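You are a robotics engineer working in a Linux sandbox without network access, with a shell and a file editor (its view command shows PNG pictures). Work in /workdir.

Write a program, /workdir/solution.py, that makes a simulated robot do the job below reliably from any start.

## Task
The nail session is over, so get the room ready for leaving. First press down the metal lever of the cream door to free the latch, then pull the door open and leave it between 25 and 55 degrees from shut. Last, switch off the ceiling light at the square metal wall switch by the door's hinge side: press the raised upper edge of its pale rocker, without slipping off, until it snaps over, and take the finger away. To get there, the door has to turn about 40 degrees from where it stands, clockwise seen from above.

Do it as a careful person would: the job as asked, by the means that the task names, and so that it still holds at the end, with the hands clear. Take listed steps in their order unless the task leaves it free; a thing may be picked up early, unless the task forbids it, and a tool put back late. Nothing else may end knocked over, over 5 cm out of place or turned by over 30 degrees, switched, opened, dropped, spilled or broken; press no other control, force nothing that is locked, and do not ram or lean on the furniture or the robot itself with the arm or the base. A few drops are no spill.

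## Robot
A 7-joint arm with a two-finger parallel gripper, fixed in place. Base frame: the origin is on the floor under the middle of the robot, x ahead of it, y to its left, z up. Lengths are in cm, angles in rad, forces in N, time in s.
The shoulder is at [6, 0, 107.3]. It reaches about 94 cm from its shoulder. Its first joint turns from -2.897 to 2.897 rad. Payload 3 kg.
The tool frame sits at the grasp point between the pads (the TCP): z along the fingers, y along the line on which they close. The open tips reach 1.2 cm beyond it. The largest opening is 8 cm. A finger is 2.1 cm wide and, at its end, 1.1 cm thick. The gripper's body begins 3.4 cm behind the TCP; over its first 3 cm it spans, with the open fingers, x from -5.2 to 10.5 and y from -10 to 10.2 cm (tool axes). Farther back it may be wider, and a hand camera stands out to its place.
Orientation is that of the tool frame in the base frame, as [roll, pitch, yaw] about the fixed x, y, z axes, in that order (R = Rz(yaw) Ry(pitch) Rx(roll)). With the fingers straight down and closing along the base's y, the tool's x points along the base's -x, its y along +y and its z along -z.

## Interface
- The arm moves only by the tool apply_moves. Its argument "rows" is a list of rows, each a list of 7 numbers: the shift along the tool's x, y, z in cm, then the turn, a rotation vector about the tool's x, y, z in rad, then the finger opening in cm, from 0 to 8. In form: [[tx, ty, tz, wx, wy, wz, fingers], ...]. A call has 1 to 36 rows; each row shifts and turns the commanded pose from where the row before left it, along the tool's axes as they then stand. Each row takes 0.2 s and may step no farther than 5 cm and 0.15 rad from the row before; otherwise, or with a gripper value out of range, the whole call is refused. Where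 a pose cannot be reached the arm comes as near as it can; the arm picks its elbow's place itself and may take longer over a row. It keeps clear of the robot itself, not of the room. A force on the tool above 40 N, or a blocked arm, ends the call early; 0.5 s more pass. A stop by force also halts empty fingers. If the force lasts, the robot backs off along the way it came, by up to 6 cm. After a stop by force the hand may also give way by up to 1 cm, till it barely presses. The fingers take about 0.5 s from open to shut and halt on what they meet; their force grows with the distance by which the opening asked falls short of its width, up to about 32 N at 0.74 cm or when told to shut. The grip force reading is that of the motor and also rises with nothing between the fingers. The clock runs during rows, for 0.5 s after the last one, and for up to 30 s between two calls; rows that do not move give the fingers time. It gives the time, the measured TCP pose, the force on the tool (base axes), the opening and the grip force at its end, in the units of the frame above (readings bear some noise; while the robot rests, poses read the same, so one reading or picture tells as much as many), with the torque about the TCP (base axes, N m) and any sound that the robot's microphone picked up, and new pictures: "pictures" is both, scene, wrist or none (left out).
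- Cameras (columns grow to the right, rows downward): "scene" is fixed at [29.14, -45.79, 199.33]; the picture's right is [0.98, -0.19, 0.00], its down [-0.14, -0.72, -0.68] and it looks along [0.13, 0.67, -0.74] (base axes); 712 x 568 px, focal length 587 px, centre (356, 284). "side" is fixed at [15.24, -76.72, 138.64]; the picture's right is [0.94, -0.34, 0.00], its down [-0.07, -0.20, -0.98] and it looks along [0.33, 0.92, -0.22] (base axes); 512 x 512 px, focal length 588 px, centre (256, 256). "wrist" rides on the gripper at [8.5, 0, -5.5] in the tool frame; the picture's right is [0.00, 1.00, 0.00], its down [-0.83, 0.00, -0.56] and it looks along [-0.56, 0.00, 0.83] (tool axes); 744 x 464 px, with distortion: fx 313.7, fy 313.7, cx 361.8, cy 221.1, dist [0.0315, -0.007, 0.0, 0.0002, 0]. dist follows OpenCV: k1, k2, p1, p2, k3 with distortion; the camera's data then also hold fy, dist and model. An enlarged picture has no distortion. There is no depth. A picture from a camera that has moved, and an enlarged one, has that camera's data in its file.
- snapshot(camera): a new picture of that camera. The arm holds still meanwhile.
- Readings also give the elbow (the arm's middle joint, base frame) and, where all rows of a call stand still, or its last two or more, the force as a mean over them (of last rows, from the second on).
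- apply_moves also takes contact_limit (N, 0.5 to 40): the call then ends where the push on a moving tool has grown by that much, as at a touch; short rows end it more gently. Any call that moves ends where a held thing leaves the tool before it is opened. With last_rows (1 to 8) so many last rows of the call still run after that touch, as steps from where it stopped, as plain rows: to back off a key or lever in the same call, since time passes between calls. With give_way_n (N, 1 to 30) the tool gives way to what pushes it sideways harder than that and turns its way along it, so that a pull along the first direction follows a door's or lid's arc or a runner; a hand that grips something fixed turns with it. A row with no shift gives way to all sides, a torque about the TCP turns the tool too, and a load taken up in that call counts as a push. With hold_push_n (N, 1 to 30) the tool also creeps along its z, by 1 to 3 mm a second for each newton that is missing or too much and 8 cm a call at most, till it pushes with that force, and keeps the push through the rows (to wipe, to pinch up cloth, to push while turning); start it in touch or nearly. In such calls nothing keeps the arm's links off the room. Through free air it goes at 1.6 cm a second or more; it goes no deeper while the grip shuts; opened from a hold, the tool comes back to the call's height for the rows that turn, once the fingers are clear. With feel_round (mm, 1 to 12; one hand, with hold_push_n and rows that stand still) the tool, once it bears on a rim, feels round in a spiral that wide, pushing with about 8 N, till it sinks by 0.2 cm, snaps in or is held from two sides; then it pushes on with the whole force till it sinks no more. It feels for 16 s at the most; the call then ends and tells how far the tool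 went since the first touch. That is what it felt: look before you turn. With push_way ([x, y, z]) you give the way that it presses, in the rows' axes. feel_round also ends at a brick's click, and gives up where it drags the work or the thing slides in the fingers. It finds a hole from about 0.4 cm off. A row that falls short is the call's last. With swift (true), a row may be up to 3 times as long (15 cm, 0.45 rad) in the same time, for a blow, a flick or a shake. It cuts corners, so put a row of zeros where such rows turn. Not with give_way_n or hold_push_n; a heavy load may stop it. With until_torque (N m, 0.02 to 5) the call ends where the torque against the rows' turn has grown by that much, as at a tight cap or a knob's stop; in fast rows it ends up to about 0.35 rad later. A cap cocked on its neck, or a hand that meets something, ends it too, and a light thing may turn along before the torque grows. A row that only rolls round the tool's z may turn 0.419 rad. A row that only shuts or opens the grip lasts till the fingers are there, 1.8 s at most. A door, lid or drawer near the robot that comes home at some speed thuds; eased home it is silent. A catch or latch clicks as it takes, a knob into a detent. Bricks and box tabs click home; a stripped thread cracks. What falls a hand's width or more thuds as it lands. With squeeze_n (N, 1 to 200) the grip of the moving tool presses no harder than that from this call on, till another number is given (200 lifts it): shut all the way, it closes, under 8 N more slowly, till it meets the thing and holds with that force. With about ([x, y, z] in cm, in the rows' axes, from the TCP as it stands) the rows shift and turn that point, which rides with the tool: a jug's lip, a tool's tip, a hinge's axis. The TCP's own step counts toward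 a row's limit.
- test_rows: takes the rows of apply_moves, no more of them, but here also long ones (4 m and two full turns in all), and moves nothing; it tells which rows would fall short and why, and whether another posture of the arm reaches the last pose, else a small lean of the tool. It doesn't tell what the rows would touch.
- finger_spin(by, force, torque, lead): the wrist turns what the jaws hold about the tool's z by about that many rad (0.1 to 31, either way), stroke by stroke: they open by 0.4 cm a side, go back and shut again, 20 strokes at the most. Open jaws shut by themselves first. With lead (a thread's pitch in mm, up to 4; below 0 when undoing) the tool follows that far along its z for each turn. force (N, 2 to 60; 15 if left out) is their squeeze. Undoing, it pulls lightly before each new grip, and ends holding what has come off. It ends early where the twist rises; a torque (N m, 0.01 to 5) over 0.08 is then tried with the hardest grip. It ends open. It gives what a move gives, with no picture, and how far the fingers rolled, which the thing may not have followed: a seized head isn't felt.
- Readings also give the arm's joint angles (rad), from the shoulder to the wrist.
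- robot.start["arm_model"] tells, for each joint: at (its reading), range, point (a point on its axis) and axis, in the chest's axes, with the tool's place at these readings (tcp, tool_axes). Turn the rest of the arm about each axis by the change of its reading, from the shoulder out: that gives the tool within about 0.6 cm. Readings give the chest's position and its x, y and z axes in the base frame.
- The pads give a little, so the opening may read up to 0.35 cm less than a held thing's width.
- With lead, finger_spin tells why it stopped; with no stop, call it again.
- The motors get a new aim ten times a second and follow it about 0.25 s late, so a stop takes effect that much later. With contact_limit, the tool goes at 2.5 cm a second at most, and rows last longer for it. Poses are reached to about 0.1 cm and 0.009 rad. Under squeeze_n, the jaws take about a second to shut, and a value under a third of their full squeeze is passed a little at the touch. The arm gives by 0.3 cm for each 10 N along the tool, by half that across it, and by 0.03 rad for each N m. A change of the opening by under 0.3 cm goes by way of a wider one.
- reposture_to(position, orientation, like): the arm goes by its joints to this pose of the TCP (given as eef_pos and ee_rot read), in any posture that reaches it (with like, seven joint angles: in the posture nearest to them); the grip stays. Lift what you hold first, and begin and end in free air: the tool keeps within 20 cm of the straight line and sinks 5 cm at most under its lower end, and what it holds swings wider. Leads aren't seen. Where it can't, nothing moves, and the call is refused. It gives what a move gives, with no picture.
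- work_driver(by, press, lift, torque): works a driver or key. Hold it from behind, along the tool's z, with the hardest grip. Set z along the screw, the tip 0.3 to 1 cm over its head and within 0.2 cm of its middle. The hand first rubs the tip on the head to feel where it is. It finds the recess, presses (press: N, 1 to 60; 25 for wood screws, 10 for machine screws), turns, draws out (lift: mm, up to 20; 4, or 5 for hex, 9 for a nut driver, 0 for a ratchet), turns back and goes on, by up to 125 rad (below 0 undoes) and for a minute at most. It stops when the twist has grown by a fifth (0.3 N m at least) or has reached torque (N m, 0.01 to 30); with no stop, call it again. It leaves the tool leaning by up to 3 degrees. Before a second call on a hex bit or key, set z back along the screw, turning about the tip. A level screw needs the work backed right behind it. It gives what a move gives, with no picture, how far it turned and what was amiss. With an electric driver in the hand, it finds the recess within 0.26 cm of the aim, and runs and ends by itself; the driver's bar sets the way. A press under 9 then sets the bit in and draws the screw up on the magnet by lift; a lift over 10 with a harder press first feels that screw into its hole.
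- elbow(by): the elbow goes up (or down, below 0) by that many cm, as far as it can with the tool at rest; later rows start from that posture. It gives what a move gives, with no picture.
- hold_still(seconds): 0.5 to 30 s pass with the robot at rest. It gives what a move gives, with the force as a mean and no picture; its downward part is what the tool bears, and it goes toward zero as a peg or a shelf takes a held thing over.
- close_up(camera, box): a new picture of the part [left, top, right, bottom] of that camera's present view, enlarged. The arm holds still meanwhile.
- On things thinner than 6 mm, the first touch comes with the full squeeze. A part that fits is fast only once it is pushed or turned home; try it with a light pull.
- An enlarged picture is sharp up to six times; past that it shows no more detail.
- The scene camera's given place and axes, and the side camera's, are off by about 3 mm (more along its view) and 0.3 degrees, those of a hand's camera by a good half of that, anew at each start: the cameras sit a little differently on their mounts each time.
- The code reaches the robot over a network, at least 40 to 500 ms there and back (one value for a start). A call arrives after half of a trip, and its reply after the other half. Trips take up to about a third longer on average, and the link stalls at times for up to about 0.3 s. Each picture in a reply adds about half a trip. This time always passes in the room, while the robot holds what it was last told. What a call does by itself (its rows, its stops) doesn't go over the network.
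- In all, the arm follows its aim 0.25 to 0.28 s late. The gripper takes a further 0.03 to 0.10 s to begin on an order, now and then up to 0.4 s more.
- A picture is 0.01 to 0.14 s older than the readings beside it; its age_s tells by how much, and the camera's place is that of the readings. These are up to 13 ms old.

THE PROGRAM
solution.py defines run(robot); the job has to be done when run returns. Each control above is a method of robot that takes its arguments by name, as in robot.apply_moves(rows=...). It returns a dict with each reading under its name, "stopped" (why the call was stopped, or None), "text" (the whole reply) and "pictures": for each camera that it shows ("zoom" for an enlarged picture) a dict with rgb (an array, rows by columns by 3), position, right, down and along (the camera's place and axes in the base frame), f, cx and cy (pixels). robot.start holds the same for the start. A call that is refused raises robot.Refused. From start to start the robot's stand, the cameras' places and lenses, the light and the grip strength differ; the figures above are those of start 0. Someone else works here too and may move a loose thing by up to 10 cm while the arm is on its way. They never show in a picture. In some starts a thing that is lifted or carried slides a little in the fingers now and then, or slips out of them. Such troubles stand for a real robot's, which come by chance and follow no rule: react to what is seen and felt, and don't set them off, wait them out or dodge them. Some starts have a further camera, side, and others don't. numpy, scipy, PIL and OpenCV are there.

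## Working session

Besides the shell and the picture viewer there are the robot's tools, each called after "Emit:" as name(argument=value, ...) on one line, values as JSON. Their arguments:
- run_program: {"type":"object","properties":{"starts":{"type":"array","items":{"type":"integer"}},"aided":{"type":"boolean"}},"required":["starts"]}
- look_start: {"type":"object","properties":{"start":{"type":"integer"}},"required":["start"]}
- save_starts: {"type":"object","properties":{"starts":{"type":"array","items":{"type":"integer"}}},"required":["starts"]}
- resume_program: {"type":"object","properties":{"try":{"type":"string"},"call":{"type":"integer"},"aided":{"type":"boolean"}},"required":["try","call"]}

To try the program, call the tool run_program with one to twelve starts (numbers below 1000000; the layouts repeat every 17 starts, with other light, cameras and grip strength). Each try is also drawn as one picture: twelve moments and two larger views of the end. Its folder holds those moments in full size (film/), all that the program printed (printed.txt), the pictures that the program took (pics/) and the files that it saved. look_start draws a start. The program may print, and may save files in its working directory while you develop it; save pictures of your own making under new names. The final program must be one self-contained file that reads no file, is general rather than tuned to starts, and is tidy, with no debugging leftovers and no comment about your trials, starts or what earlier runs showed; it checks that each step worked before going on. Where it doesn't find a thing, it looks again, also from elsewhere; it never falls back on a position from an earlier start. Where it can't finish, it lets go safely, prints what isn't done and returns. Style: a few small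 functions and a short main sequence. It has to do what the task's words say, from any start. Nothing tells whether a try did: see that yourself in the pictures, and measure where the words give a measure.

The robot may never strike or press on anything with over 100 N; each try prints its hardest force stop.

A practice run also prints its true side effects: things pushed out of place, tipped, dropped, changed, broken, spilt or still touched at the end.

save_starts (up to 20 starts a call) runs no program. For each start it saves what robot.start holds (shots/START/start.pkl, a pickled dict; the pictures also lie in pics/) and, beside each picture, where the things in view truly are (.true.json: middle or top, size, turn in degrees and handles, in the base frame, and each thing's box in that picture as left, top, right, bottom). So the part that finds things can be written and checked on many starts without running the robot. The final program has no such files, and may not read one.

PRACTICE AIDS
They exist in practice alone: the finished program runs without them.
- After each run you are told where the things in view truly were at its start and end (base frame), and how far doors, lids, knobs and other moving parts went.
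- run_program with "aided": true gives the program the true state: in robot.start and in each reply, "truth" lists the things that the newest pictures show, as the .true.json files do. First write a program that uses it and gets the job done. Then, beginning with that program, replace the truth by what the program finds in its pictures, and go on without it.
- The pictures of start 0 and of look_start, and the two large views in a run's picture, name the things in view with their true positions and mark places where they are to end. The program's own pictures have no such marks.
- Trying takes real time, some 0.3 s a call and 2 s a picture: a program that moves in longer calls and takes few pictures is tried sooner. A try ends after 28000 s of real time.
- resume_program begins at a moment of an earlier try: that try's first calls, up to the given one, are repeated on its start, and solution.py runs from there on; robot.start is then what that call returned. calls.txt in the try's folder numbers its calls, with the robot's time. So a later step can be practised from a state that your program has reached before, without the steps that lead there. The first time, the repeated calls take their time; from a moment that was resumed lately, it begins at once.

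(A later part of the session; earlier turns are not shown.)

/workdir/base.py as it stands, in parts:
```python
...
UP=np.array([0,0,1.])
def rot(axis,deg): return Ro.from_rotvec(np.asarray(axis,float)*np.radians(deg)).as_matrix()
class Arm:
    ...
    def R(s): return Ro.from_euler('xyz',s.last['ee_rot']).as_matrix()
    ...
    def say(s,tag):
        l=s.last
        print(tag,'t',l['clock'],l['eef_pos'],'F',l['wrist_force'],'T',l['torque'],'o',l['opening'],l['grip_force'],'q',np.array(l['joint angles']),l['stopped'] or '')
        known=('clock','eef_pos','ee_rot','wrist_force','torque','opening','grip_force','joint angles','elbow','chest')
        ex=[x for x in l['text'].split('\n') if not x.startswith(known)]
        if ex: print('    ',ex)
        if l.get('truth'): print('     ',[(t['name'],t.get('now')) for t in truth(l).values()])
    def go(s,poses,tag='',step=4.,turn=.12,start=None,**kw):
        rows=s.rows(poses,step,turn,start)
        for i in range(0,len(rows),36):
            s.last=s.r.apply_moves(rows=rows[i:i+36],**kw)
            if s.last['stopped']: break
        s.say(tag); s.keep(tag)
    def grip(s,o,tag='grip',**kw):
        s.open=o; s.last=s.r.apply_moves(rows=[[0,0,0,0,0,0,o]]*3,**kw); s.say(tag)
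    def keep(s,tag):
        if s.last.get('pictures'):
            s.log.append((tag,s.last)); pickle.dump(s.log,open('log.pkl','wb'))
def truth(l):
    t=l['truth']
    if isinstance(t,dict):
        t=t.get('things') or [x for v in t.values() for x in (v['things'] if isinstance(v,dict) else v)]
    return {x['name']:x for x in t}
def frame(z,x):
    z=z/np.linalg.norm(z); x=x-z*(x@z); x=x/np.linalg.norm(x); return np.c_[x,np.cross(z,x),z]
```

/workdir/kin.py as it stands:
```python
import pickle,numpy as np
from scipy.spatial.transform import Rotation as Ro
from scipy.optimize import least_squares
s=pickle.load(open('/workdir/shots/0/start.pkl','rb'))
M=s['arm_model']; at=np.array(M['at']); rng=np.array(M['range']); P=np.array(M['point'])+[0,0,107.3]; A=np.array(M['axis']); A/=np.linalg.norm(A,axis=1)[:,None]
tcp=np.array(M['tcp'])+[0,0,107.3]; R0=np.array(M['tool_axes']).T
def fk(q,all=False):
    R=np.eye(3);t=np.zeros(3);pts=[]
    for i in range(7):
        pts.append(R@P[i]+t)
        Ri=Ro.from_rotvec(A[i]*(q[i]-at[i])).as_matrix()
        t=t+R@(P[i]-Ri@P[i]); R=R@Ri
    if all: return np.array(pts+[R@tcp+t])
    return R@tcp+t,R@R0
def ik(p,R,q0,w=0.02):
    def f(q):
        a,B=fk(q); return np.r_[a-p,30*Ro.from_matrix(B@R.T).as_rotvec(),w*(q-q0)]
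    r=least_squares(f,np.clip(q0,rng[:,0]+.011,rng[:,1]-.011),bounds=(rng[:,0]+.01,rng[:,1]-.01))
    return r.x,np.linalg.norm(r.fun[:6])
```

View /workdir/pics/post.png

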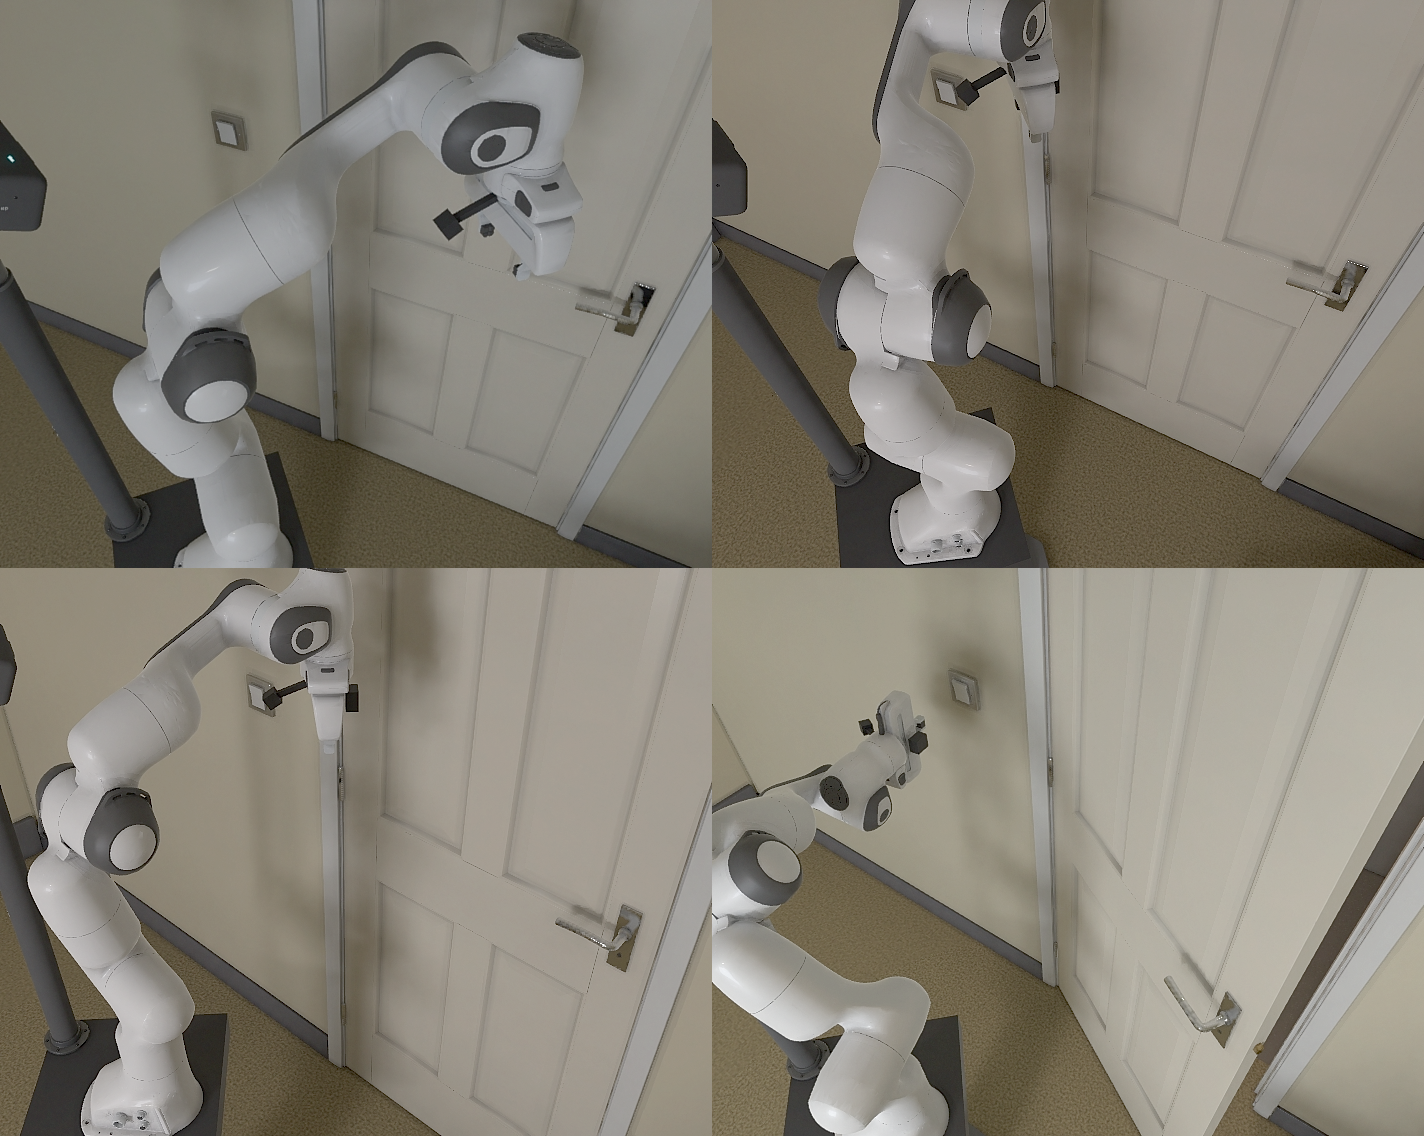

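View /workdir/pics/wr.png

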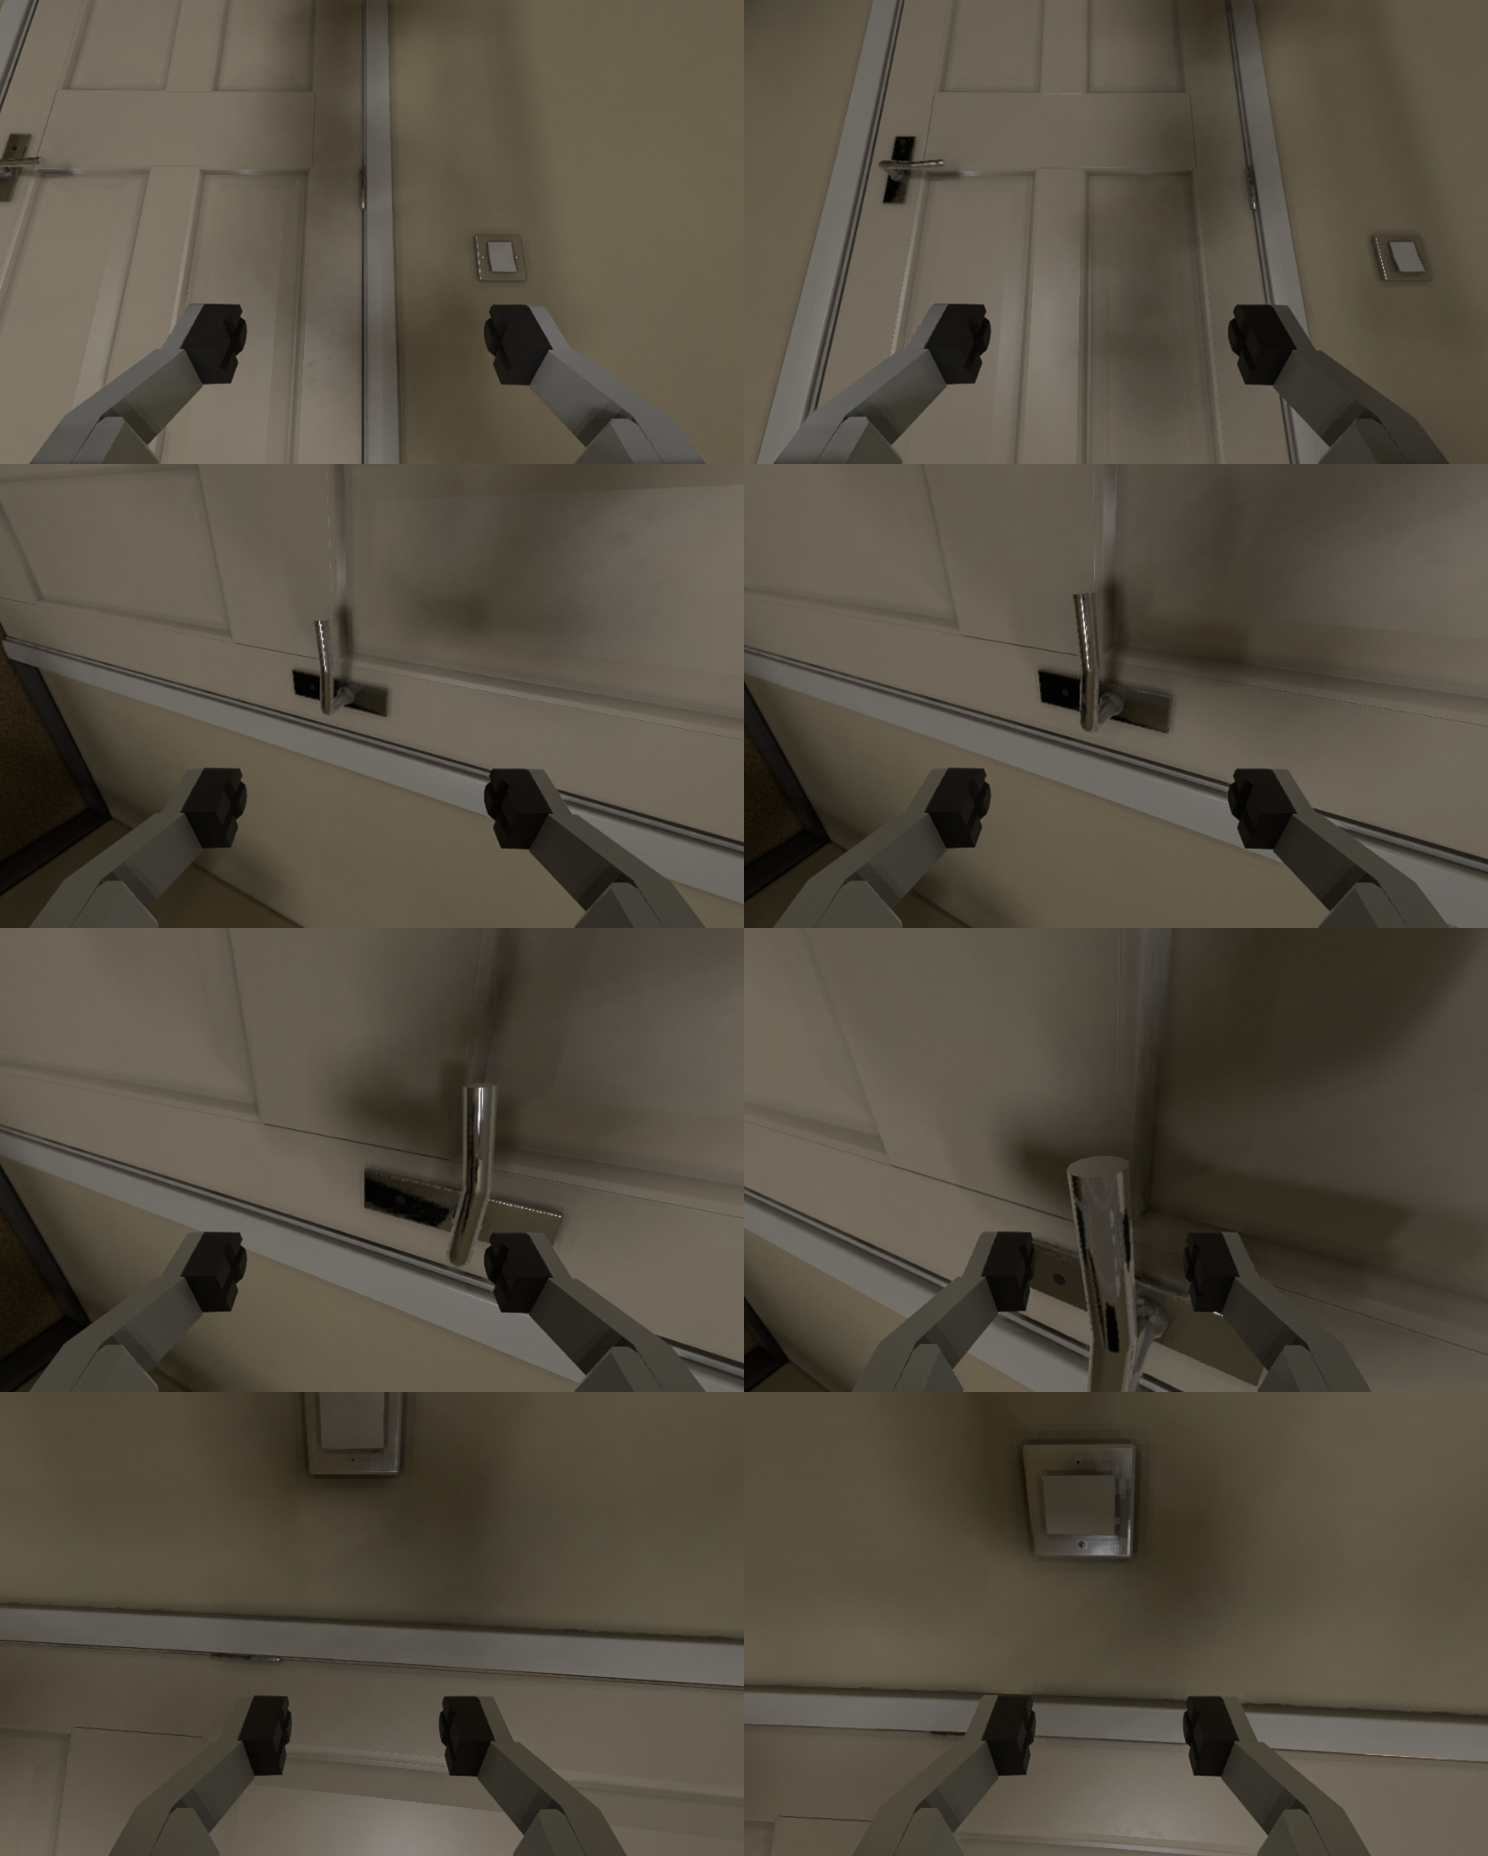

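```bash
cd /workdir; python3 - <<'E'
import pickle,numpy as np
from kin import *
np.set_printoptions(precision=1,suppress=True)
def ray(i,uv):
    p=pickle.load(open(f'shots/{i}/start.pkl','rb'))['pictures']['scene']
    d=p['along']+p['right']*(uv[0]-p['cx'])/p['f']+p['down']*(uv[1]-p['cy'])/p['f']
    return p['position'],d/np.linalg.norm(d)
def tri(L):
    A=0;b=0
    for i,uv in L:
        o,d=ray(i,uv); M=np.eye(3)-np.outer(d,d); A=A+M;b=b+M@o
    return np.linalg.solve(A,b)
print(tri([(16,(127,520)),(13,(136,467)),(15,(67,472)),(29,(645,535))]))
for i,uv in [(16,(0,290)),(13,(5,262)),(15,(0,270))]:
    o,d=ray(i,uv); print([o+d*(z-o[2])/d[2] for z in (110,120,130,140,150)])
print('head',tri([(16,(45,182)),(13,(35,168)),(15,(16,102))]))
for q in [[-0.06,-0.49,1.56,2.36,0.82,-0.56,1.45],[-0.45,-0.69,1.85,2.05,0.87,-0.47,1.52],[-0.99,-1.52,1.5,1.31,1.09,0.11,2.01],[0.95,-0.87,0.13,2.92,0.21,-0.13,1.53]]:
    print(fk(np.array(q),1)[[2,3,4,6,7]].tolist().__repr__()[:0],fk(np.array(q),1)[[2,3,4,6,7]].ravel())
E
cat runs/003_start0/calls.txt | cut -c1-200 | head -8
```

```text
[-16.5  17.7  73.8]
[array([-28.3,  53.7, 110. ]), array([-24.1,  41.4, 120. ]), array([-19.9,  29.1, 130. ]), array([-15.7,  16.9, 140. ]), array([-11.5,   4.6, 150. ])]
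[array([-28.7,  50.2, 110. ]), array([-24. ,  39.4, 120. ]), array([-19.3,  28.6, 130. ]), array([-14.6,  17.8, 140. ]), array([ -9.9,   7. , 150. ])]
[array([-27.7,  40.5, 110. ]), array([-20.8,  26.2, 120. ]), array([-13.8,  11.8, 130. ]), array([ -6.8,  -2.6, 140. ]), array([  0.2, -17. , 150. ])]
head [ -4.1  11.5 157.9]
 [ -8.9   0.9 135.2  -8.3   9.1 135.2   4.1  41.4 116.5  11.7  50.3 123.9
  17.3  58.4 122.7]
 [-12.1   8.8 131.7 -10.2  16.7 130.2   4.3  50.1 115.6  11.2  59.  123.6
  16.9  67.2 122.9]
 [-11.3  26.4 108.9  -4.4  30.9 109.5  15.   64.8 112.9  19.9  75.2 120.6
  27.   82.3 120.4]
 [ -8.1 -19.6 127.7  -5.9 -14.7 133.9  14.4  17.3 123.4  22.5  27.6 128.
  27.8  35.3 124.5]
1 4.8 s apply_moves
2 7.4 s apply_moves
3 11.3 s apply_moves
4 13.0 s apply_moves
5 14.5 s apply_moves
6 15.9 s apply_moves
7 19.7 s apply_moves
8 21.6 s apply_moves
```

```bash
cd /workdir; grep -n -B1 thud runs/003_start0/printed.txt | cut -c1-100; cat > plan3.py <<'E'
from kin import *
from base import rot,frame,UP
np.set_printoptions(precision=2,suppress=True,linewidth=200)
n=np.array([-1,-1,0])/2**.5; u=np.cross(UP,n)
def near(p,R,like):
    def f(q):
        a,B=fk(q); return np.r_[a-p,30*Ro.from_matrix(B@R.T).as_rotvec(),.05*(q-like)]
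    r=least_squares(f,np.clip(like,rng[:,0]+.011,rng[:,1]-.011),bounds=(rng[:,0]+.01,rng[:,1]-.01))
    q=r.x;m=np.minimum(q-rng[:,0],rng[:,1]-q);P=fk(q,1)
    print('  ',p,q,f'e{np.linalg.norm(r.fun[:6]):.2f} j{m.argmin()+1}:{m.min():.2f} elbow',P[3],'mast',round(min(np.linalg.norm(P[k,:2]-[-16,17.7]) for k in (2,3)),1))
    return q
az=lambda p:np.arctan2(p[1],p[0]-6)
for H,sw in [([46.4,66.5],[27.2,83.8]),([49.9,62.9],[30.8,80.3]),([42.9,62.9],[23.7,80.3])]:
    H=np.r_[H,102.];sw=np.r_[sw,119.3]
    D=-n@H
    print('survey')
    for s in (-25,10,45):
        p=u*(s+4.2)-n*(D-30)+UP*130; near(p,rot(u,-50)@frame(-n,-UP),np.array([az(p),0,0,2,0,1,0]))
    print('lever')
    Rg=rot(u,-28)@rot(UP,8)@frame(-n,-u); g=H+64*u+5.4*n
    for p in (g+n*20+UP*14,g+n*12+UP*0,g):
        near(p,Rg,np.array([az(p)-.3,0.3,0,2,2,.7,-1]))
    print('switch')
    for d,dz,pi in ((25,5,35),(15,-4,12),(15,5,45),(10,1,12),(1.5,1,12)):
        p=sw+n*d+UP*dz
        near(p,rot(u,-pi)@frame(-n,-UP),np.array([az(p)+.2,0.3,0,2,-1,.7,1]))
E
python3 plan3.py
```

```text
60-up t 40.0 [81.55, 12.85, 102.14] F [0.3, -0.1, -0.9] T [-0.69, -0.64, 0.07] o 1.67 31.7 q [ 2.27 
61:     ["joints allow a turn about the tool's z of: [2.443, -5.061]", 'heard: thud']
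survey
   [ 20.53  49.94 130.  ] [ 1.08 -0.45  0.24  2.17 -0.32  0.83  0.69] e0.00 j4:0.87 elbow [  1.13  -4.95 139.21] mast 28.4
   [ 45.28  25.2  130.  ] [ 0.68 -0.65 -0.12  2.35  0.11  0.75 -0.28] e0.00 j4:0.69 elbow [ -3.15  -8.63 137.44] mast 29.3
   [ 70.03   0.45 130.  ] [-0.05 -0.   -0.06  1.67  0.61  1.08 -1.09] e0.00 j4:1.36 elbow [ 14.13  -0.98 138.91] mast 28.2
lever
   [ 73.69   3.28 116.  ] [-0.13  0.15  0.02  1.89  1.29  0.93 -0.17] e0.00 j4:1.15 elbow [ 18.79  -1.53 137.31] mast 32.4
   [ 79.35   8.94 102.  ] [ 0.    0.47 -0.    1.75  1.5   0.8  -0.38] e0.00 j2:1.26 elbow [ 27.68   0.09 131.72] mast 40.4
   [ 87.84  17.43 102.  ] [ 0.2   0.76 -0.11  1.32  1.46  0.76 -0.16] e0.00 j2:0.97 elbow [ 33.25   4.66 124.68] mast 45.2
switch
   [  9.52  66.12 124.3 ] [ 1.68  0.01 -0.04  1.87 -1.01  0.81  1.41] e0.00 j7:0.66 elbow [  5.48   8.4  138.85] mast 23.4
   [ 16.59  73.19 115.3 ] [ 2.57  0.75 -1.38  1.81 -1.25  0.2   2.07] e0.00 j7:0.01 elbow [ -8.58  19.05 129.46] mast 7.3
   [ 16.59  73.19 124.3 ] [ 1.52  0.26 -0.02  1.52 -0.67  0.84  1.05] e0.00 j7:1.03 elbow [  6.9   16.05 135.72] mast 23.0
   [ 20.13  76.73 120.3 ] [ 1.57  0.35 -0.13  1.6  -1.68  0.64  1.93] e0.00 j7:0.15 elbow [  7.05  18.62 134.11] mast 23.0
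   [ 26.14  82.74 120.3 ] [ 1.52  0.6  -0.22  1.26 -1.5   0.51  1.76] e0.00 j7:0.32 elbow [  8.98  24.44 128.75] mast 22.9
survey
   [ 20.48  49.89 130.  ] [ 1.08 -0.46  0.24  2.17 -0.32  0.83  0.69] e0.00 j4:0.87 elbow [  1.09  -5.   139.19] mast 28.4
   [ 45.23  25.15 130.  ] [ 0.68 -0.65 -0.12  2.35  0.11  0.75 -0.28] e0.00 j4:0.68 elbow [ -3.2   -8.67 137.41] mast 29.3
   [ 69.98   0.4  130.  ] [-0.05 -0.   -0.07  1.68  0.61  1.08 -1.09] e0.00 j4:1.36 elbow [ 14.09  -0.98 138.92] mast 28.1
lever
   [ 77.19  -0.32 116.  ] [-0.15  0.27 -0.03  1.72  1.26  1.   -0.14] e0.00 j4:1.31 elbow [ 22.18  -2.65 135.54] mast 35.8
   [ 82.85   5.34 102.  ] [-0.02  0.58 -0.05  1.59  1.44  0.87 -0.32] e0.00 j2:1.15 elbow [ 30.1   -0.88 129.32] mast 43.2
   [ 91.34  13.83 102.  ] [ 0.16  0.89 -0.17  1.11  1.43  0.85 -0.07] e0.00 j2:0.84 elbow [ 35.47   3.49 120.92] mast 48.2
switch
   [ 13.12  62.62 124.3 ] [ 1.6  -0.11 -0.04  2.01 -1.02  0.74  1.39] e0.00 j7:0.69 elbow [  6.18   4.87 139.59] mast 25.6
   [ 20.19  69.69 115.3 ] [ 0.53  0.33  1.04  1.94 -2.03  0.91  2.07] e0.00 j7:0.01 elbow [ 14.51  13.27 135.9 ] mast 30.8
   [ 20.19  69.69 124.3 ] [ 1.47  0.15 -0.03  1.67 -0.66  0.76  1.01] e0.00 j7:1.07 elbow [  7.56  12.83 137.29] mast 24.1
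   [ 23.73  73.23 120.3 ] [ 1.48  0.26 -0.1   1.72 -1.78  0.59  1.99] e0.00 j7:0.09 elbow [  8.28  15.92 135.72] mast 24.3
   [ 29.74  79.24 120.3 ] [ 1.43  0.5  -0.17  1.39 -1.65  0.47  1.86] e0.00 j7:0.22 elbow [ 10.44  21.92 131.1 ] mast 24.2
survey
   [ 16.98  46.39 130.  ] [ 1.09 -0.59  0.28  2.26 -0.28  0.87  0.7 ] e0.00 j4:0.77 elbow [ -1.04  -8.75 137.97] mast 30.4
   [ 41.73  21.65 130.  ] [ 0.66 -0.81 -0.12  2.45  0.09  0.82 -0.28] e0.00 j4:0.59 elbow [ -6.94 -11.32 135.06] mast 30.4
   [ 66.48  -3.1  130.  ] [-0.04 -0.09 -0.15  1.77  0.62  1.11 -1.16] e0.00 j4:1.26 elbow [ 11.07  -1.41 139.53] mast 25.9
lever
   [ 70.19  -0.32 116.  ] [-0.23  0.07  0.04  1.99  1.28  0.99 -0.21] e0.00 j4:1.05 elbow [ 16.1   -2.05 138.29] mast 30.1
   [ 75.85   5.34 102.  ] [-0.08  0.38  0.02  1.88  1.49  0.84 -0.45] e0.00 j4:1.15 elbow [ 25.3   -1.36 133.61] mast 38.5
   [ 84.34  13.83 102.  ] [ 0.12  0.62 -0.05  1.52  1.48  0.76 -0.27] e0.00 j2:1.10 elbow [ 31.01   2.59 128.14] mast 43.2
switch
   [  6.02  62.62 124.3 ] [ 1.72 -0.09 -0.01  1.97 -1.03  0.87  1.47] e0.00 j7:0.60 elbow [  5.28   5.39 139.5 ] mast 24.6
   [ 13.09  69.69 115.3 ] [ 0.7   0.29  1.    1.96 -1.94  1.01  2.07] e0.00 j7:0.01 elbow [ 11.84  13.95 136.24] mast 28.1
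   [ 13.09  69.69 124.3 ] [ 1.6   0.14 -0.04  1.67 -0.71  0.85  1.13] e0.00 j7:0.95 elbow [  5.98  12.57 137.44] mast 22.6
   [ 16.63  73.23 120.3 ] [ 1.61  0.23 -0.1   1.76 -1.72  0.71  1.97] e0.00 j7:0.10 elbow [  6.2   15.34 136.13] mast 22.3
   [ 22.64  79.24 120.3 ] [ 1.55  0.45 -0.16  1.47 -1.63  0.58  1.87] e0.00 j7:0.20 elbow [  7.76  21.02 132.23] mast 22.6
```

```bash
cd /workdir; cat >> base.py <<'E'
def az(p): return float(np.arctan2(p[1],p[0]-6))
def repost(a,p,R,like,tag):
    a.last=a.r.reposture_to(position=[float(x) for x in p],orientation=[float(x) for x in Ro.from_matrix(R).as_euler('xyz')],like=[float(x) for x in like]); a.say(tag)
def snap(a,tag,cam='wrist'):
    l=a.r.snapshot(camera=cam); a.log.append((tag,l)); pickle.dump(a.log,open('log.pkl','wb'))
E
cat > exp2.py <<'E'
def run(robot):
    a=Arm(robot); T=truth(robot.start); a.keep('start')
    n=np.array(T['door lever']['axis']); n/=np.linalg.norm(n); u=np.cross(UP,n)
    piv=np.array(T['door lever']['pivot']); H=np.array(T['door']['pivot']); H[2]=piv[2]
    hd=np.array(T['door lever']['handles'][0]); sw=np.array(T['light switch rocker']['pivot'])
    D=-n@piv
    for s_ in (-25,10,45):
        p=u*(s_+4.2)-n*(D-30)+UP*130
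        repost(a,p,rot(u,-50)@frame(-n,-UP),[az(p),0,0,2,0,1,0],'survey'); snap(a,'survey')
    Rg=rot(u,-28)@rot(UP,8)@frame(-n,-u)
    g=hd-u*1.5
    p=g+n*16+UP*14
    repost(a,p,Rg,[az(p)-.2,0.3,0,2,1.6,.8,-.3],'look1'); snap(a,'look')
    a.go([(g+n*12+UP*0,Rg)],'look',pictures='wrist')
    a.open=5
    a.go([(g-Rg[:,2]*7,Rg)],'pre',pictures='wrist')
    a.go([(g,Rg)],'at',step=1,contact_limit=6,pictures='wrist')
    a.grip(0)
    def at(lev,door):
        L=rot(n,lev); D=rot(UP,-door)
        return H+D@(piv+L@(g-piv)-H), D@L@Rg
    prev=at(0,0)
    for l0,lev in [(0,20),(20,34),(34,38),(38,42)]:
        a.go([at(l,0) for l in range(l0+2,lev+1,2)],f'lev{lev}',step=.5,turn=.05,start=prev); prev=at(lev,0)
    a.go([at(42,d) for d in np.arange(.5,5.1,.5)],'door5',step=1,turn=.05,pictures='scene',start=prev); prev=at(42,5)
    a.go([at(l,5) for l in [*range(39,8,-3),8,7,6,5,4,3,2]],'up',step=1,turn=.1,pictures='scene',start=prev); prev=at(2,5)
    d0=5
    for door in [15,25,32,35,38]:
        a.go([at(2,d) for d in np.arange(d0+1,door+.1)],f'door{door}',step=2,turn=.05,pictures='scene',start=prev); prev=at(2,door); d0=door
    a.grip(5)
    a.go([(a.p-a.R[:,2]*4,a.R)],'back',step=1,pictures='both')
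    a.go([(a.p+UP*18+rot(UP,-37)@n*3,a.R)],'lift',step=3,pictures='both')
    Rs=rot(u,-12)@frame(-n,u)
    p=np.array([22,42,130.])
    repost(a,p,rot(u,-45)@frame(-n,-UP),[az(p),0,0,2,0,1,0],'mid'); snap(a,'mid','scene')
    p=sw+n*14+UP*8
    repost(a,p,Rs,[az(p)+.1,.3,0,1.8,-1.6,.7,.3],'sw1'); snap(a,'sw')
    a.go([(sw+n*10-UP*2,Rs)],'sw',pictures='wrist')
    a.open=0
    a.go([(sw+n*5+UP*1.3,Rs)],'sw3',pictures='both')
    a.go([(sw+n*2.6+UP*1.3,Rs)],'near',step=.5,contact_limit=3,pictures='wrist')
    for i in range(14):
        a.go([(a.p-n*.12,a.R)],'push',step=.2,pictures='wrist' if i%3==0 else 'none')
        if abs(np.array(a.last['wrist_force'])@n)>7: break
    a.go([(sw+n*10-UP*2,Rs)],'off',pictures='both')
E
cat > pr.py <<'E'
import sys,re
for r in sys.argv[1:]:
    t=open(r+'/printed.txt').read()
    t=re.sub(r'"joints allow[^"]*",? ?','',t); t=re.sub(r'\n\s+',' ',t); t=t.replace("'door lever'",'L').replace("'light switch rocker'",'S').replace("'door'",'D').replace('[]','')
    print(r);print('\n'.join(x[:330] for x in t.split('\n')))
E
cat base.py exp2.py > solution.py
```

```text
(no output)
```

Emit:
run_program(starts=[2], aided=true)

```text
start 2: the program ran to its end; ended at 80 s after 46 calls; force stops 0; side effects: none; picture: runs/004_start2/film.png
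truly, at the start (base frame, cm): door lever middle [92.7, 16.5, 102.1], turned to -0.0 degrees (shut 0.0, open 40.0); door middle [72.3, 36.9, 99.9], turned to 0.0 degrees (shut 0.0, open 100.0); light switch rocker middle [23.6, 80.2, 119.3], turned to 7.0 degrees (shut -7.0, open 7.0)
truly, at the end (base frame, cm): door lever middle [53.5, -4.3, 102.1], turned to -0.0 degrees (shut 0.0, open 40.0); door middle [50.0, 24.3, 99.9], turned to 38.0 degrees (shut 0.0, open 100.0); light switch rocker middle [23.6, 80.2, 119.3], turned to -7.0 degrees (shut -7.0, open 7.0)
truly, parts that move: door lever turns from 0 (shut) to 40 (open) degrees: -0 at the start, -0 to 38.3 on the way, -0 at the end; door turns from 0 (shut) to 100 (open) degrees: 0 at the start, 0 to 38 on the way, 38 at the end; light switch rocker turns from -7 (shut) to 7 (open) degrees: 7 at the start, -7 to 7 on the way, -7 at the end
h t 71.2 [22.35, 78.81, 120.55] F [-0.7, 0.0, 0.3] T [0.01, -0.01, 0.01] o 0.0 16.2 q [ 1.32  0.43  0.15  1.49 -1.74  0.67  0.3 ] 
     ["joints allow a turn about the tool's z of: [1.745, -3.84]"]
      [('door lever', -0.0), ('door', 38.0), ('light switch rocker', 6.7)]
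push t 72.1 [22.39, 78.91, 120.46] F [-0.3, -0.3, 0.4] T [0.0, 0.01, 0.02] o 0.0 16.5 q [ 1.32  0.43  0.15  1.49 -1.74  0.67  0.3 ] 
     ["joints allow a turn about the tool's z of: [1.745, -3.84]"]
      [('door lever', -0.0), ('door', 38.0), ('light switch rocker', 4.4)]
push t 73.1 [22.46, 78.96, 120.47] F [-0.1, -0.2, 1.0] T [0.01, -0.03, 0.0] o 0.0 16.1 q [ 1.32  0.44  0.15  1.49 -1.74  0.67  0.3 ] 
     ["joints allow a turn about the tool's z of: [1.745, -3.84]"]
      [('door lever', -0.0), ('door', 38.0), ('light switch rocker', 1.1)]
push t 74.3 [22.58, 79.08, 120.47] F [0.4, -0.3, -0.2] T [0.02, -0.02, 0.04] o 0.0 16.2 q [ 1.31  0.44  0.15  1.48 -1.74  0.67  0.3 ] 
     ["joints allow a turn about the tool's z of: [1.745, -3.84]", 'heard: click']
      [('door lever', -0.0), ('door', 38.0), ('light switch rocker', -6.9)]
push t 75.2 [22.67, 79.16, 120.45] F [0.6, -2.1, -0.2] T [0.03, 0.0, 0.0] o 0.0 16.3 q [ 1.31  0.44  0.15  1.48 -1.74  0.67  0.3 ] 
     ["joints allow a turn about the tool's z of: [1.745, -3.84]"]
      [('door lever', -0.0), ('door', 38.0), ('light switch rocker', -7.0)]
push t 76.3 [22.65, 79.2, 120.45] F [-0.9, -1.8, 0.0] T [0.01, 0.0, 0.0] o 0.0 16.4 q [ 1.31  0.45  0.15  1.47 -1.74  0.67  0.3 ] 
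     ["joints allow a turn about the tool's z of: [1.745, -3.84]"]
      [('door lever', -0.0), ('door', 38.0), ('light switch rocker', -7.0)]
push t 77.4 [22.7, 79.23, 120.44] F [-2.5, -4.8, -0.8] T [0.07, -0.03, 0.01] o 0.0 16.4 q [ 1.31  0.45  0.15  1.47 -1.74  0.67  0.3 ] 
     ["joints allow a turn about the tool's z of: [1.745, -3.84]"]
      [('door lever', -0.0), ('door', 38.0), ('light switch rocker', -7.0)]
push t 78.4 [22.7, 79.23, 120.44] F [-4.6, -6.3, -2.5] T [0.04, -0.02, -0.07] o 0.0 16.3 q [ 1.31  0.45  0.15  1.47 -1.74  0.67  0.3 ] 
     ["joints allow a turn about the tool's z of: [1.745, -3.84]"]
      [('door lever', -0.0), ('door', 38.0), ('light switch rocker', -7.0)]
off t 79.9 [16.84, 73.35, 117.26] F [0.3, -0.6, 1.3] T [0.03, 0.0, -0.05] o 0.0 16.4 q [ 1.37  0.27  0.17  1.78 -1.82  0.77  0.47] 
     ["joints allow a turn about the tool's z of: [1.571, -4.014]"]
      [('door lever', -0.0), ('door', 38.0), ('light switch rocker', -7.0)]
```

```bash
cd /workdir; python3 pr.py runs/004_start2 | head -34
```

```text
runs/004_start2
survey t 2.2 [17.23, 46.58, 130.03] F [0.1, -0.6, 1.2] T [0.01, -0.02, -0.02] o 7.98 0.1 q [ 0.95 -0.61  0.38  2.26 -0.17  0.85  0.62]  [(L, -0.0), (D, 0.0), (S, 7.0)]
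survey t 4.9 [41.98, 21.87, 129.97] F [0.1, -0.6, -0.2] T [-0.01, 0.01, -0.03] o 7.98 0.1 q [ 0.49 -0.79 -0.    2.44  0.25  0.83 -0.4 ]  [(L, -0.0), (D, 0.0), (S, 7.0)]
survey t 8.0 [66.76, -2.87, 129.97] F [-0.2, -1.4, 0.8] T [0.02, 0.04, 0.01] o 7.98 0.0 q [ 0.95 -0.19 -1.04  1.78  0.43  1.04 -1.04]  [(L, -0.0), (D, 0.0), (S, 7.0)]
look1 t 10.7 [72.61, 2.93, 116.17] F [0.0, -0.4, 0.6] T [0.0, 0.03, 0.03] o 7.98 0.0 q [ 0.11  0.12 -0.25  1.92  1.32  0.97 -0.18]  [(L, -0.0), (D, 0.0), (S, 7.0)]
look t 12.7 [75.52, 5.62, 102.32] F [-0.5, -0.6, 0.2] T [-0.02, 0.03, 0.0] o 7.98 0.1 q [ 0.11  0.37 -0.18  1.9   1.55  0.89 -0.45]   [(L, -0.0), (D, 0.0), (S, 7.0)]
pre t 14.0 [80.33, 9.3, 105.38] F [-0.4, 0.0, 0.1] T [0.02, -0.02, -0.01] o 4.99 0.1 q [ 0.14  0.46 -0.17  1.7   1.49  0.85 -0.29]   [(L, -0.0), (D, 0.0), (S, 7.0)]
at t 17.8 [83.94, 14.33, 102.26] F [0.2, 0.0, -0.8] T [-0.01, 0.0, 0.0] o 4.99 0.1 q [ 0.18  0.61 -0.13  1.54  1.52  0.78 -0.27]   [(L, -0.0), (D, 0.0), (S, 7.0)]
grip t 19.5 [83.9, 14.28, 102.19] F [-2.1, -2.3, -0.4] T [-0.33, -0.08, 0.28] o 1.68 22.9 q [ 0.18  0.61 -0.13  1.54  1.52  0.78 -0.29]  ['mean force: [-1.21, -1.34, -0.01]', ] [(L, -0.0), (D, -0.0), (S, 7.0)]
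lev20 t 22.2 [84.16, 14.06, 99.76] F [-6.6, -1.8, 7.0] T [-0.32, -0.29, 0.19] o 1.58 23.3 q [ 0.22  0.62 -0.1   1.57  1.67  0.57 -0.72]   [(L, 16.2), (D, -0.0), (S, 7.0)]
lev34 t 24.4 [84.71, 13.5, 97.84] F [-9.9, 0.7, 6.1] T [-0.3, -0.23, 0.15] o 1.58 22.9 q [ 0.24  0.66 -0.09  1.55  1.86  0.45 -1.1 ]   [(L, 30.2), (D, -0.0), (S, 7.0)]
lev38 t 25.6 [84.93, 13.31, 97.35] F [-9.1, 0.9, 5.5] T [-0.23, -0.3, 0.03] o 1.58 22.4 q [ 0.24  0.68 -0.1   1.54  1.93  0.43 -1.22]   [(L, 34.1), (D, -0.0), (S, 7.0)]
lev42 t 26.7 [85.19, 13.04, 96.83] F [-7.9, 0.7, 4.7] T [-0.22, -0.22, 0.07] o 1.58 22.8 q [ 0.25  0.69 -0.11  1.52  2.    0.42 -1.35]   [(L, 38.3), (D, -0.0), (S, 7.0)]
door5 t 29.5 [80.92, 9.74, 96.85] F [-3.5, 4.0, 5.5] T [-0.29, -0.28, 0.09] o 1.58 23.1 q [ 0.24  0.56 -0.13  1.72  2.21  0.41 -1.53]   [(L, 38.0), (D, 4.8), (S, 7.0)]
up t 34.0 [79.6, 10.94, 102.12] F [1.4, -1.3, 1.8] T [-0.47, -0.4, 0.09] o 1.63 23.4 q [ 0.12  0.46 -0.06  1.77  1.61  0.68 -0.44]  ['heard: thud'] [(L, -0.0), (D, 5.0), (S, 7.0)]
door15 t 36.9 [70.04, 5.36, 102.13] F [1.1, 0.2, 6.0] T [-0.47, -0.29, 0.16] o 1.64 23.1 q [ 0.08  0.18 -0.06  2.15  1.85  0.59 -0.64]   [(L, -0.0), (D, 14.9), (S, 7.0)]
door25 t 39.9 [59.61, 1.5, 102.01] F [0.5, -2.9, 6.8] T [-0.47, -0.02, 0.34] o 1.65 23.1 q [ 0.07 -0.1  -0.07  2.48  2.09  0.5  -0.82]   [(L, 0.5), (D, 25.0), (S, 7.0)]
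door32 t 42.2 [51.99, -0.04, 102.02] F [0.5, -2.3, 6.3] T [-0.49, -0.16, 0.09] o 1.66 22.8 q [ 0.04 -0.33 -0.06  2.71  2.27  0.43 -0.93]   [(L, 0.7), (D, 32.0), (S, 7.0)]
door35 t 43.7 [48.65, -0.46, 101.96] F [1.0, -3.9, 7.4] T [-0.52, -0.11, 0.09] o 1.66 23.1 q [ 0.03 -0.44 -0.04  2.8   2.34  0.39 -0.96]   [(L, 0.9), (D, 35.0), (S, 7.0)]
door38 t 45.3 [45.36, -0.66, 101.92] F [0.2, -3.7, 7.6] T [-0.59, -0.15, 0.12] o 1.66 23.1 q [ 0.03 -0.56 -0.03  2.89  2.43  0.33 -1.  ]   [(L, 1.2), (D, 38.0), (S, 7.0)]
grip t 47.9 [45.35, -0.66, 102.09] F [0.5, -0.4, 0.2] T [0.01, 0.01, 0.0] o 4.98 0.1 q [ 0.04 -0.56 -0.03  2.88  2.42  0.32 -0.99]  ['mean force: [-0.11, -0.03, 0.07]', ] [(L, -0.0), (D, 38.0), (S, 7.0)]
back t 49.6 [41.99, -1.52, 103.52] F [0.2, 0.8, -0.4] T [0.02, 0.02, 0.02] o 4.98 0.1 q [ 0.11 -0.76 -0.1   2.97  2.28  0.22 -0.85]   [(L, -0.0), (D, 38.0), (S, 7.0)]
lift t 52.2 [38.96, -1.87, 121.6] F [-0.6, -0.2, 0.3] T [-0.01, 0.01, 0.0] o 4.98 0.1 q [ 0.69 -1.08 -0.37  2.58  2.43 -0.57 -1.1 ]   [(L, -0.0), (D, 38.0), (S, 7.0)]
mid t 57.3 [22.0, 41.94, 129.98] F [-0.4, 0.1, 0.0] T [0.01, 0.0, 0.05] o 4.98 0.1 q [ 1.13 -0.71  0.12  2.41 -0.37  0.75  0.65]  [(L, -0.0), (D, 38.0), (S, 7.0)]
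sw1 t 60.3 [13.76, 70.41, 127.33] F [-0.1, 0.3, 0.1] T [-0.01, -0.01, -0.01] o 4.98 0.1 q [ 1.41  0.1   0.18  1.79 -1.61  0.79  0.24]  [(L, -0.0), (D, 38.0), (S, 7.0)]
sw t 62.3 [16.57, 73.35, 117.27] F [0.5, 0.1, 0.5] T [0.0, 0.0, 0.02] o 4.98 0.1 q [ 1.38  0.27  0.16  1.78 -1.81  0.77  0.47]   [(L, -0.0), (D, 38.0), (S, 7.0)]
sw3 t 63.6 [20.2, 76.73, 120.69] F [-1.5, 0.0, 0.1] T [0.01, -0.03, -0.01] o 0.0 16.6 q [ 1.34  0.35  0.15  1.6  -1.74  0.7   0.33]   [(L, -0.0), (D, 38.0), (S, 7.0)]
near t 65.7 [21.87, 78.44, 120.57] F [-0.6, -0.1, -0.7] T [-0.01, 0.02, 0.0] o 0.0 16.5 q [ 1.32  0.41  0.15  1.51 -1.74  0.68  0.31]   [(L, -0.0), (D, 38.0), (S, 7.0)]
push t 66.9 [21.96, 78.46, 120.52] F [0.2, 0.2, -0.6] T [-0.03, 0.05, -0.03] o 0.0 15.9 q [ 1.32  0.41  0.15  1.51 -1.74  0.68  0.31]   [(L, -0.0), (D, 38.0), (S, 7.0)]
push t 68.1 [21.98, 78.6, 120.54] F [-0.3, 0.5, -0.3] T [-0.01, -0.01, 0.03] o 0.0 16.9 q [ 1.32  0.42  0.15  1.5  -1.74  0.68  0.31]   [(L, -0.0), (D, 38.0), (S, 7.0)]
push t 69.0 [22.23, 78.65, 120.54] F [0.2, -0.3, 0.1] T [0.01, -0.02, 0.0] o 0.0 16.3 q [ 1.32  0.42  0.15  1.5  -1.74  0.67  0.31]   [(L, -0.0), (D, 38.0), (S, 7.0)]
push t 70.0 [22.28, 78.78, 120.53] F [-0.1, 0.0, -0.6] T [0.04, 0.03, 0.0] o 0.0 15.9 q [ 1.32  0.43  0.15  1.49 -1.74  0.67  0.3 ]   [(L, -0.0), (D, 38.0), (S, 7.0)]
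push t 71.2 [22.35, 78.81, 120.55] F [-0.7, 0.0, 0.3] T [0.01, -0.01, 0.01] o 0.0 16.2 q [ 1.32  0.43  0.15  1.49 -1.74  0.67  0.3 ]   [(L, -0.0), (D, 38.0), (S, 6.7)]
push t 72.1 [22.39, 78.91, 120.46] F [-0.3, -0.3, 0.4] T [0.0, 0.01, 0.02] o 0.0 16.5 q [ 1.32  0.43  0.15  1.49 -1.74  0.67  0.3 ]   [(L, -0.0), (D, 38.0), (S, 4.4)]
```

View /workdir/runs/004_start2/film.png

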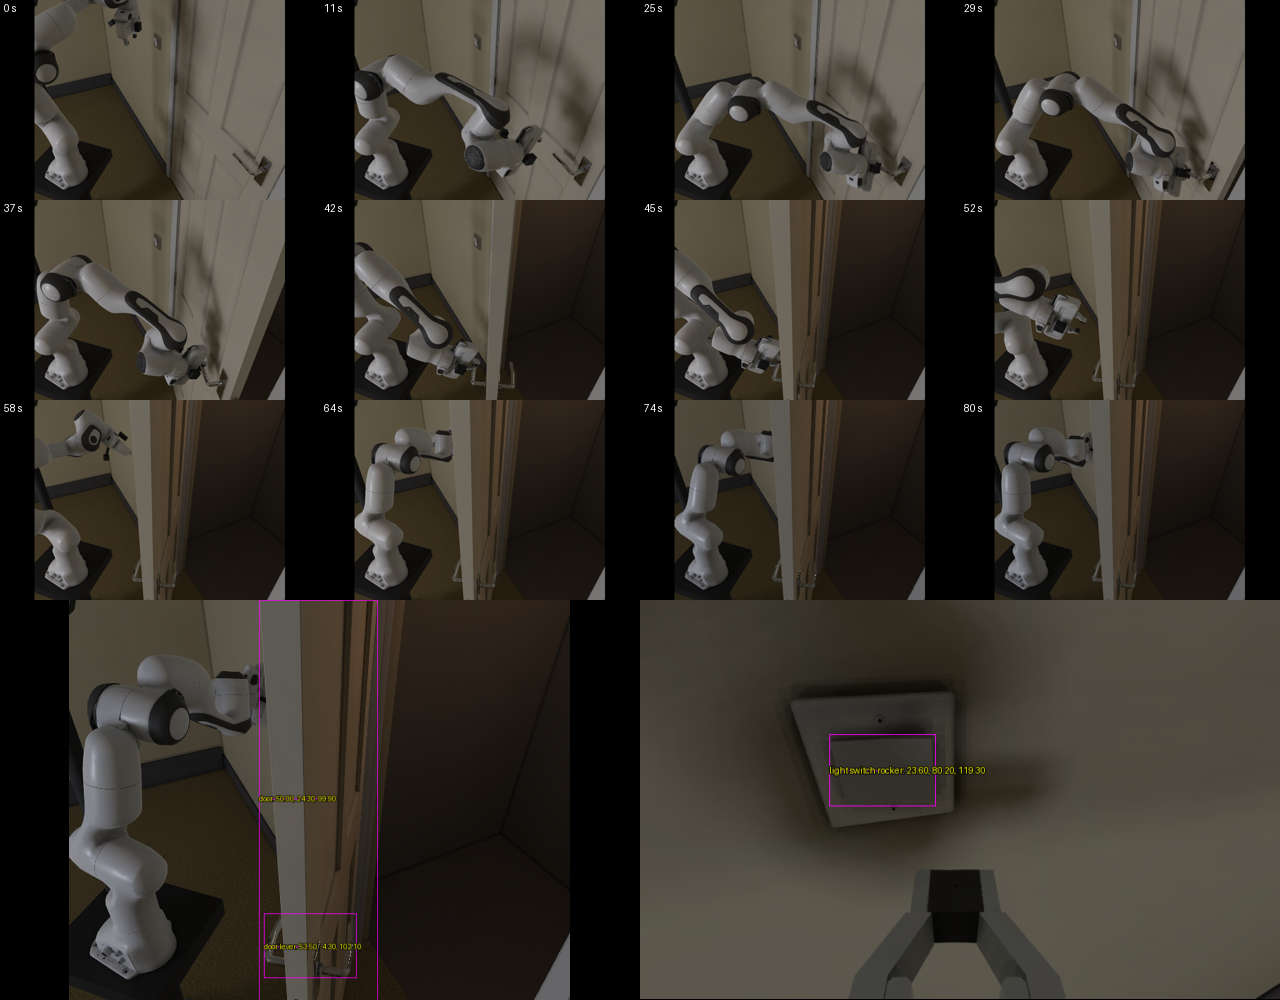

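```bash
cd /workdir; cat > vis.py <<'E'
import pickle,json,glob,numpy as np,cv2
from base import *
def project(pic,P):
    d=P-pic['position']; z=np.maximum(d@pic['along'],1e-3); x=d@pic['right']/z; y=d@pic['down']/z
    k1,k2,p1,p2,k3=pic.get('dist',np.zeros(5)); r=np.minimum(x*x+y*y,4); g=1+r*(k1+r*(k2+r*k3))
    return np.stack([pic['cx']+pic['f']*(x*g+2*p1*x*y+p2*(r+2*x*x)),pic['cy']+pic.get('fy',pic['f'])*(y*g+p1*(r+2*y*y)+2*p2*x*y)],-1)
def elev(pic,o,u,s0,s1,z0,z1,res):
    S,Z=np.meshgrid(np.arange(s0,s1,res),np.arange(z1,z0,-res))
    uv=project(pic,o+S[...,None]*u+Z[...,None]*UP).astype(np.float32)
    return cv2.remap(pic['rgb'],uv[...,0],uv[...,1],cv2.INTER_CUBIC)
def load(r): return pickle.load(open(r+'/log.pkl','rb'))
n=np.array([-1,-1,0])/2**.5; u=np.cross(UP,n)
def bright(im,g=1.7): return np.clip(im.astype(float)*g,0,255).astype(np.uint8)
def save(f,im): cv2.imwrite(f,im[...,::-1])
E
python3 - <<'E'
from vis import *
L=load('runs/004_start2'); T=truth(L[0][1]); piv=np.array(T['door lever']['pivot']); sw=np.array(T['light switch rocker']['pivot'])
print([(t,list(l['pictures'])) for t,l in L])
a=np.vstack([elev(l['pictures']['wrist'],piv,u,-125,25,-25,30,.15) for t,l in L if t=='survey'])
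b=np.vstack([elev(l['pictures']['wrist'],piv+n*h,u,-17,8,-10,9,.05) for (t,l),h in zip([x for x in L if x[0]=='look'],(0,0))]+[elev(l['pictures']['wrist'],piv+n*5.8,u,-17,8,-10,9,.05) for t,l in L if t=='pre'])
c=np.vstack([elev(l['pictures']['wrist'],sw,u,-7,7,-7,7,.04) for t,l in L if t in('sw','off')])
h=max(len(a),len(b),len(c)); pad=lambda x:np.pad(x,((0,h-len(x)),(0,0),(0,0)))
save('pics/e.png',bright(np.hstack([pad(a),pad(b),pad(c)])))
E
```

```text
[('start', ['scene', 'wrist', 'side']), ('survey', ['wrist']), ('survey', ['wrist']), ('survey', ['wrist']), ('look', ['wrist']), ('look', ['wrist']), ('pre', ['wrist']), ('at', ['wrist']), ('door5', ['scene']), ('up', ['scene']), ('door15', ['scene']), ('door25', ['scene']), ('door32', ['scene']), ('door35', ['scene']), ('door38', ['scene']), ('back', ['scene', 'wrist']), ('lift', ['scene', 'wrist']), ('mid', ['scene']), ('sw', ['wrist']), ('sw', ['wrist']), ('sw3', ['scene', 'wrist']), ('near', ['wrist']), ('push', ['wrist']), ('push', ['wrist']), ('push', ['wrist']), ('push', ['wrist']), ('off', ['scene', 'wrist'])]
```

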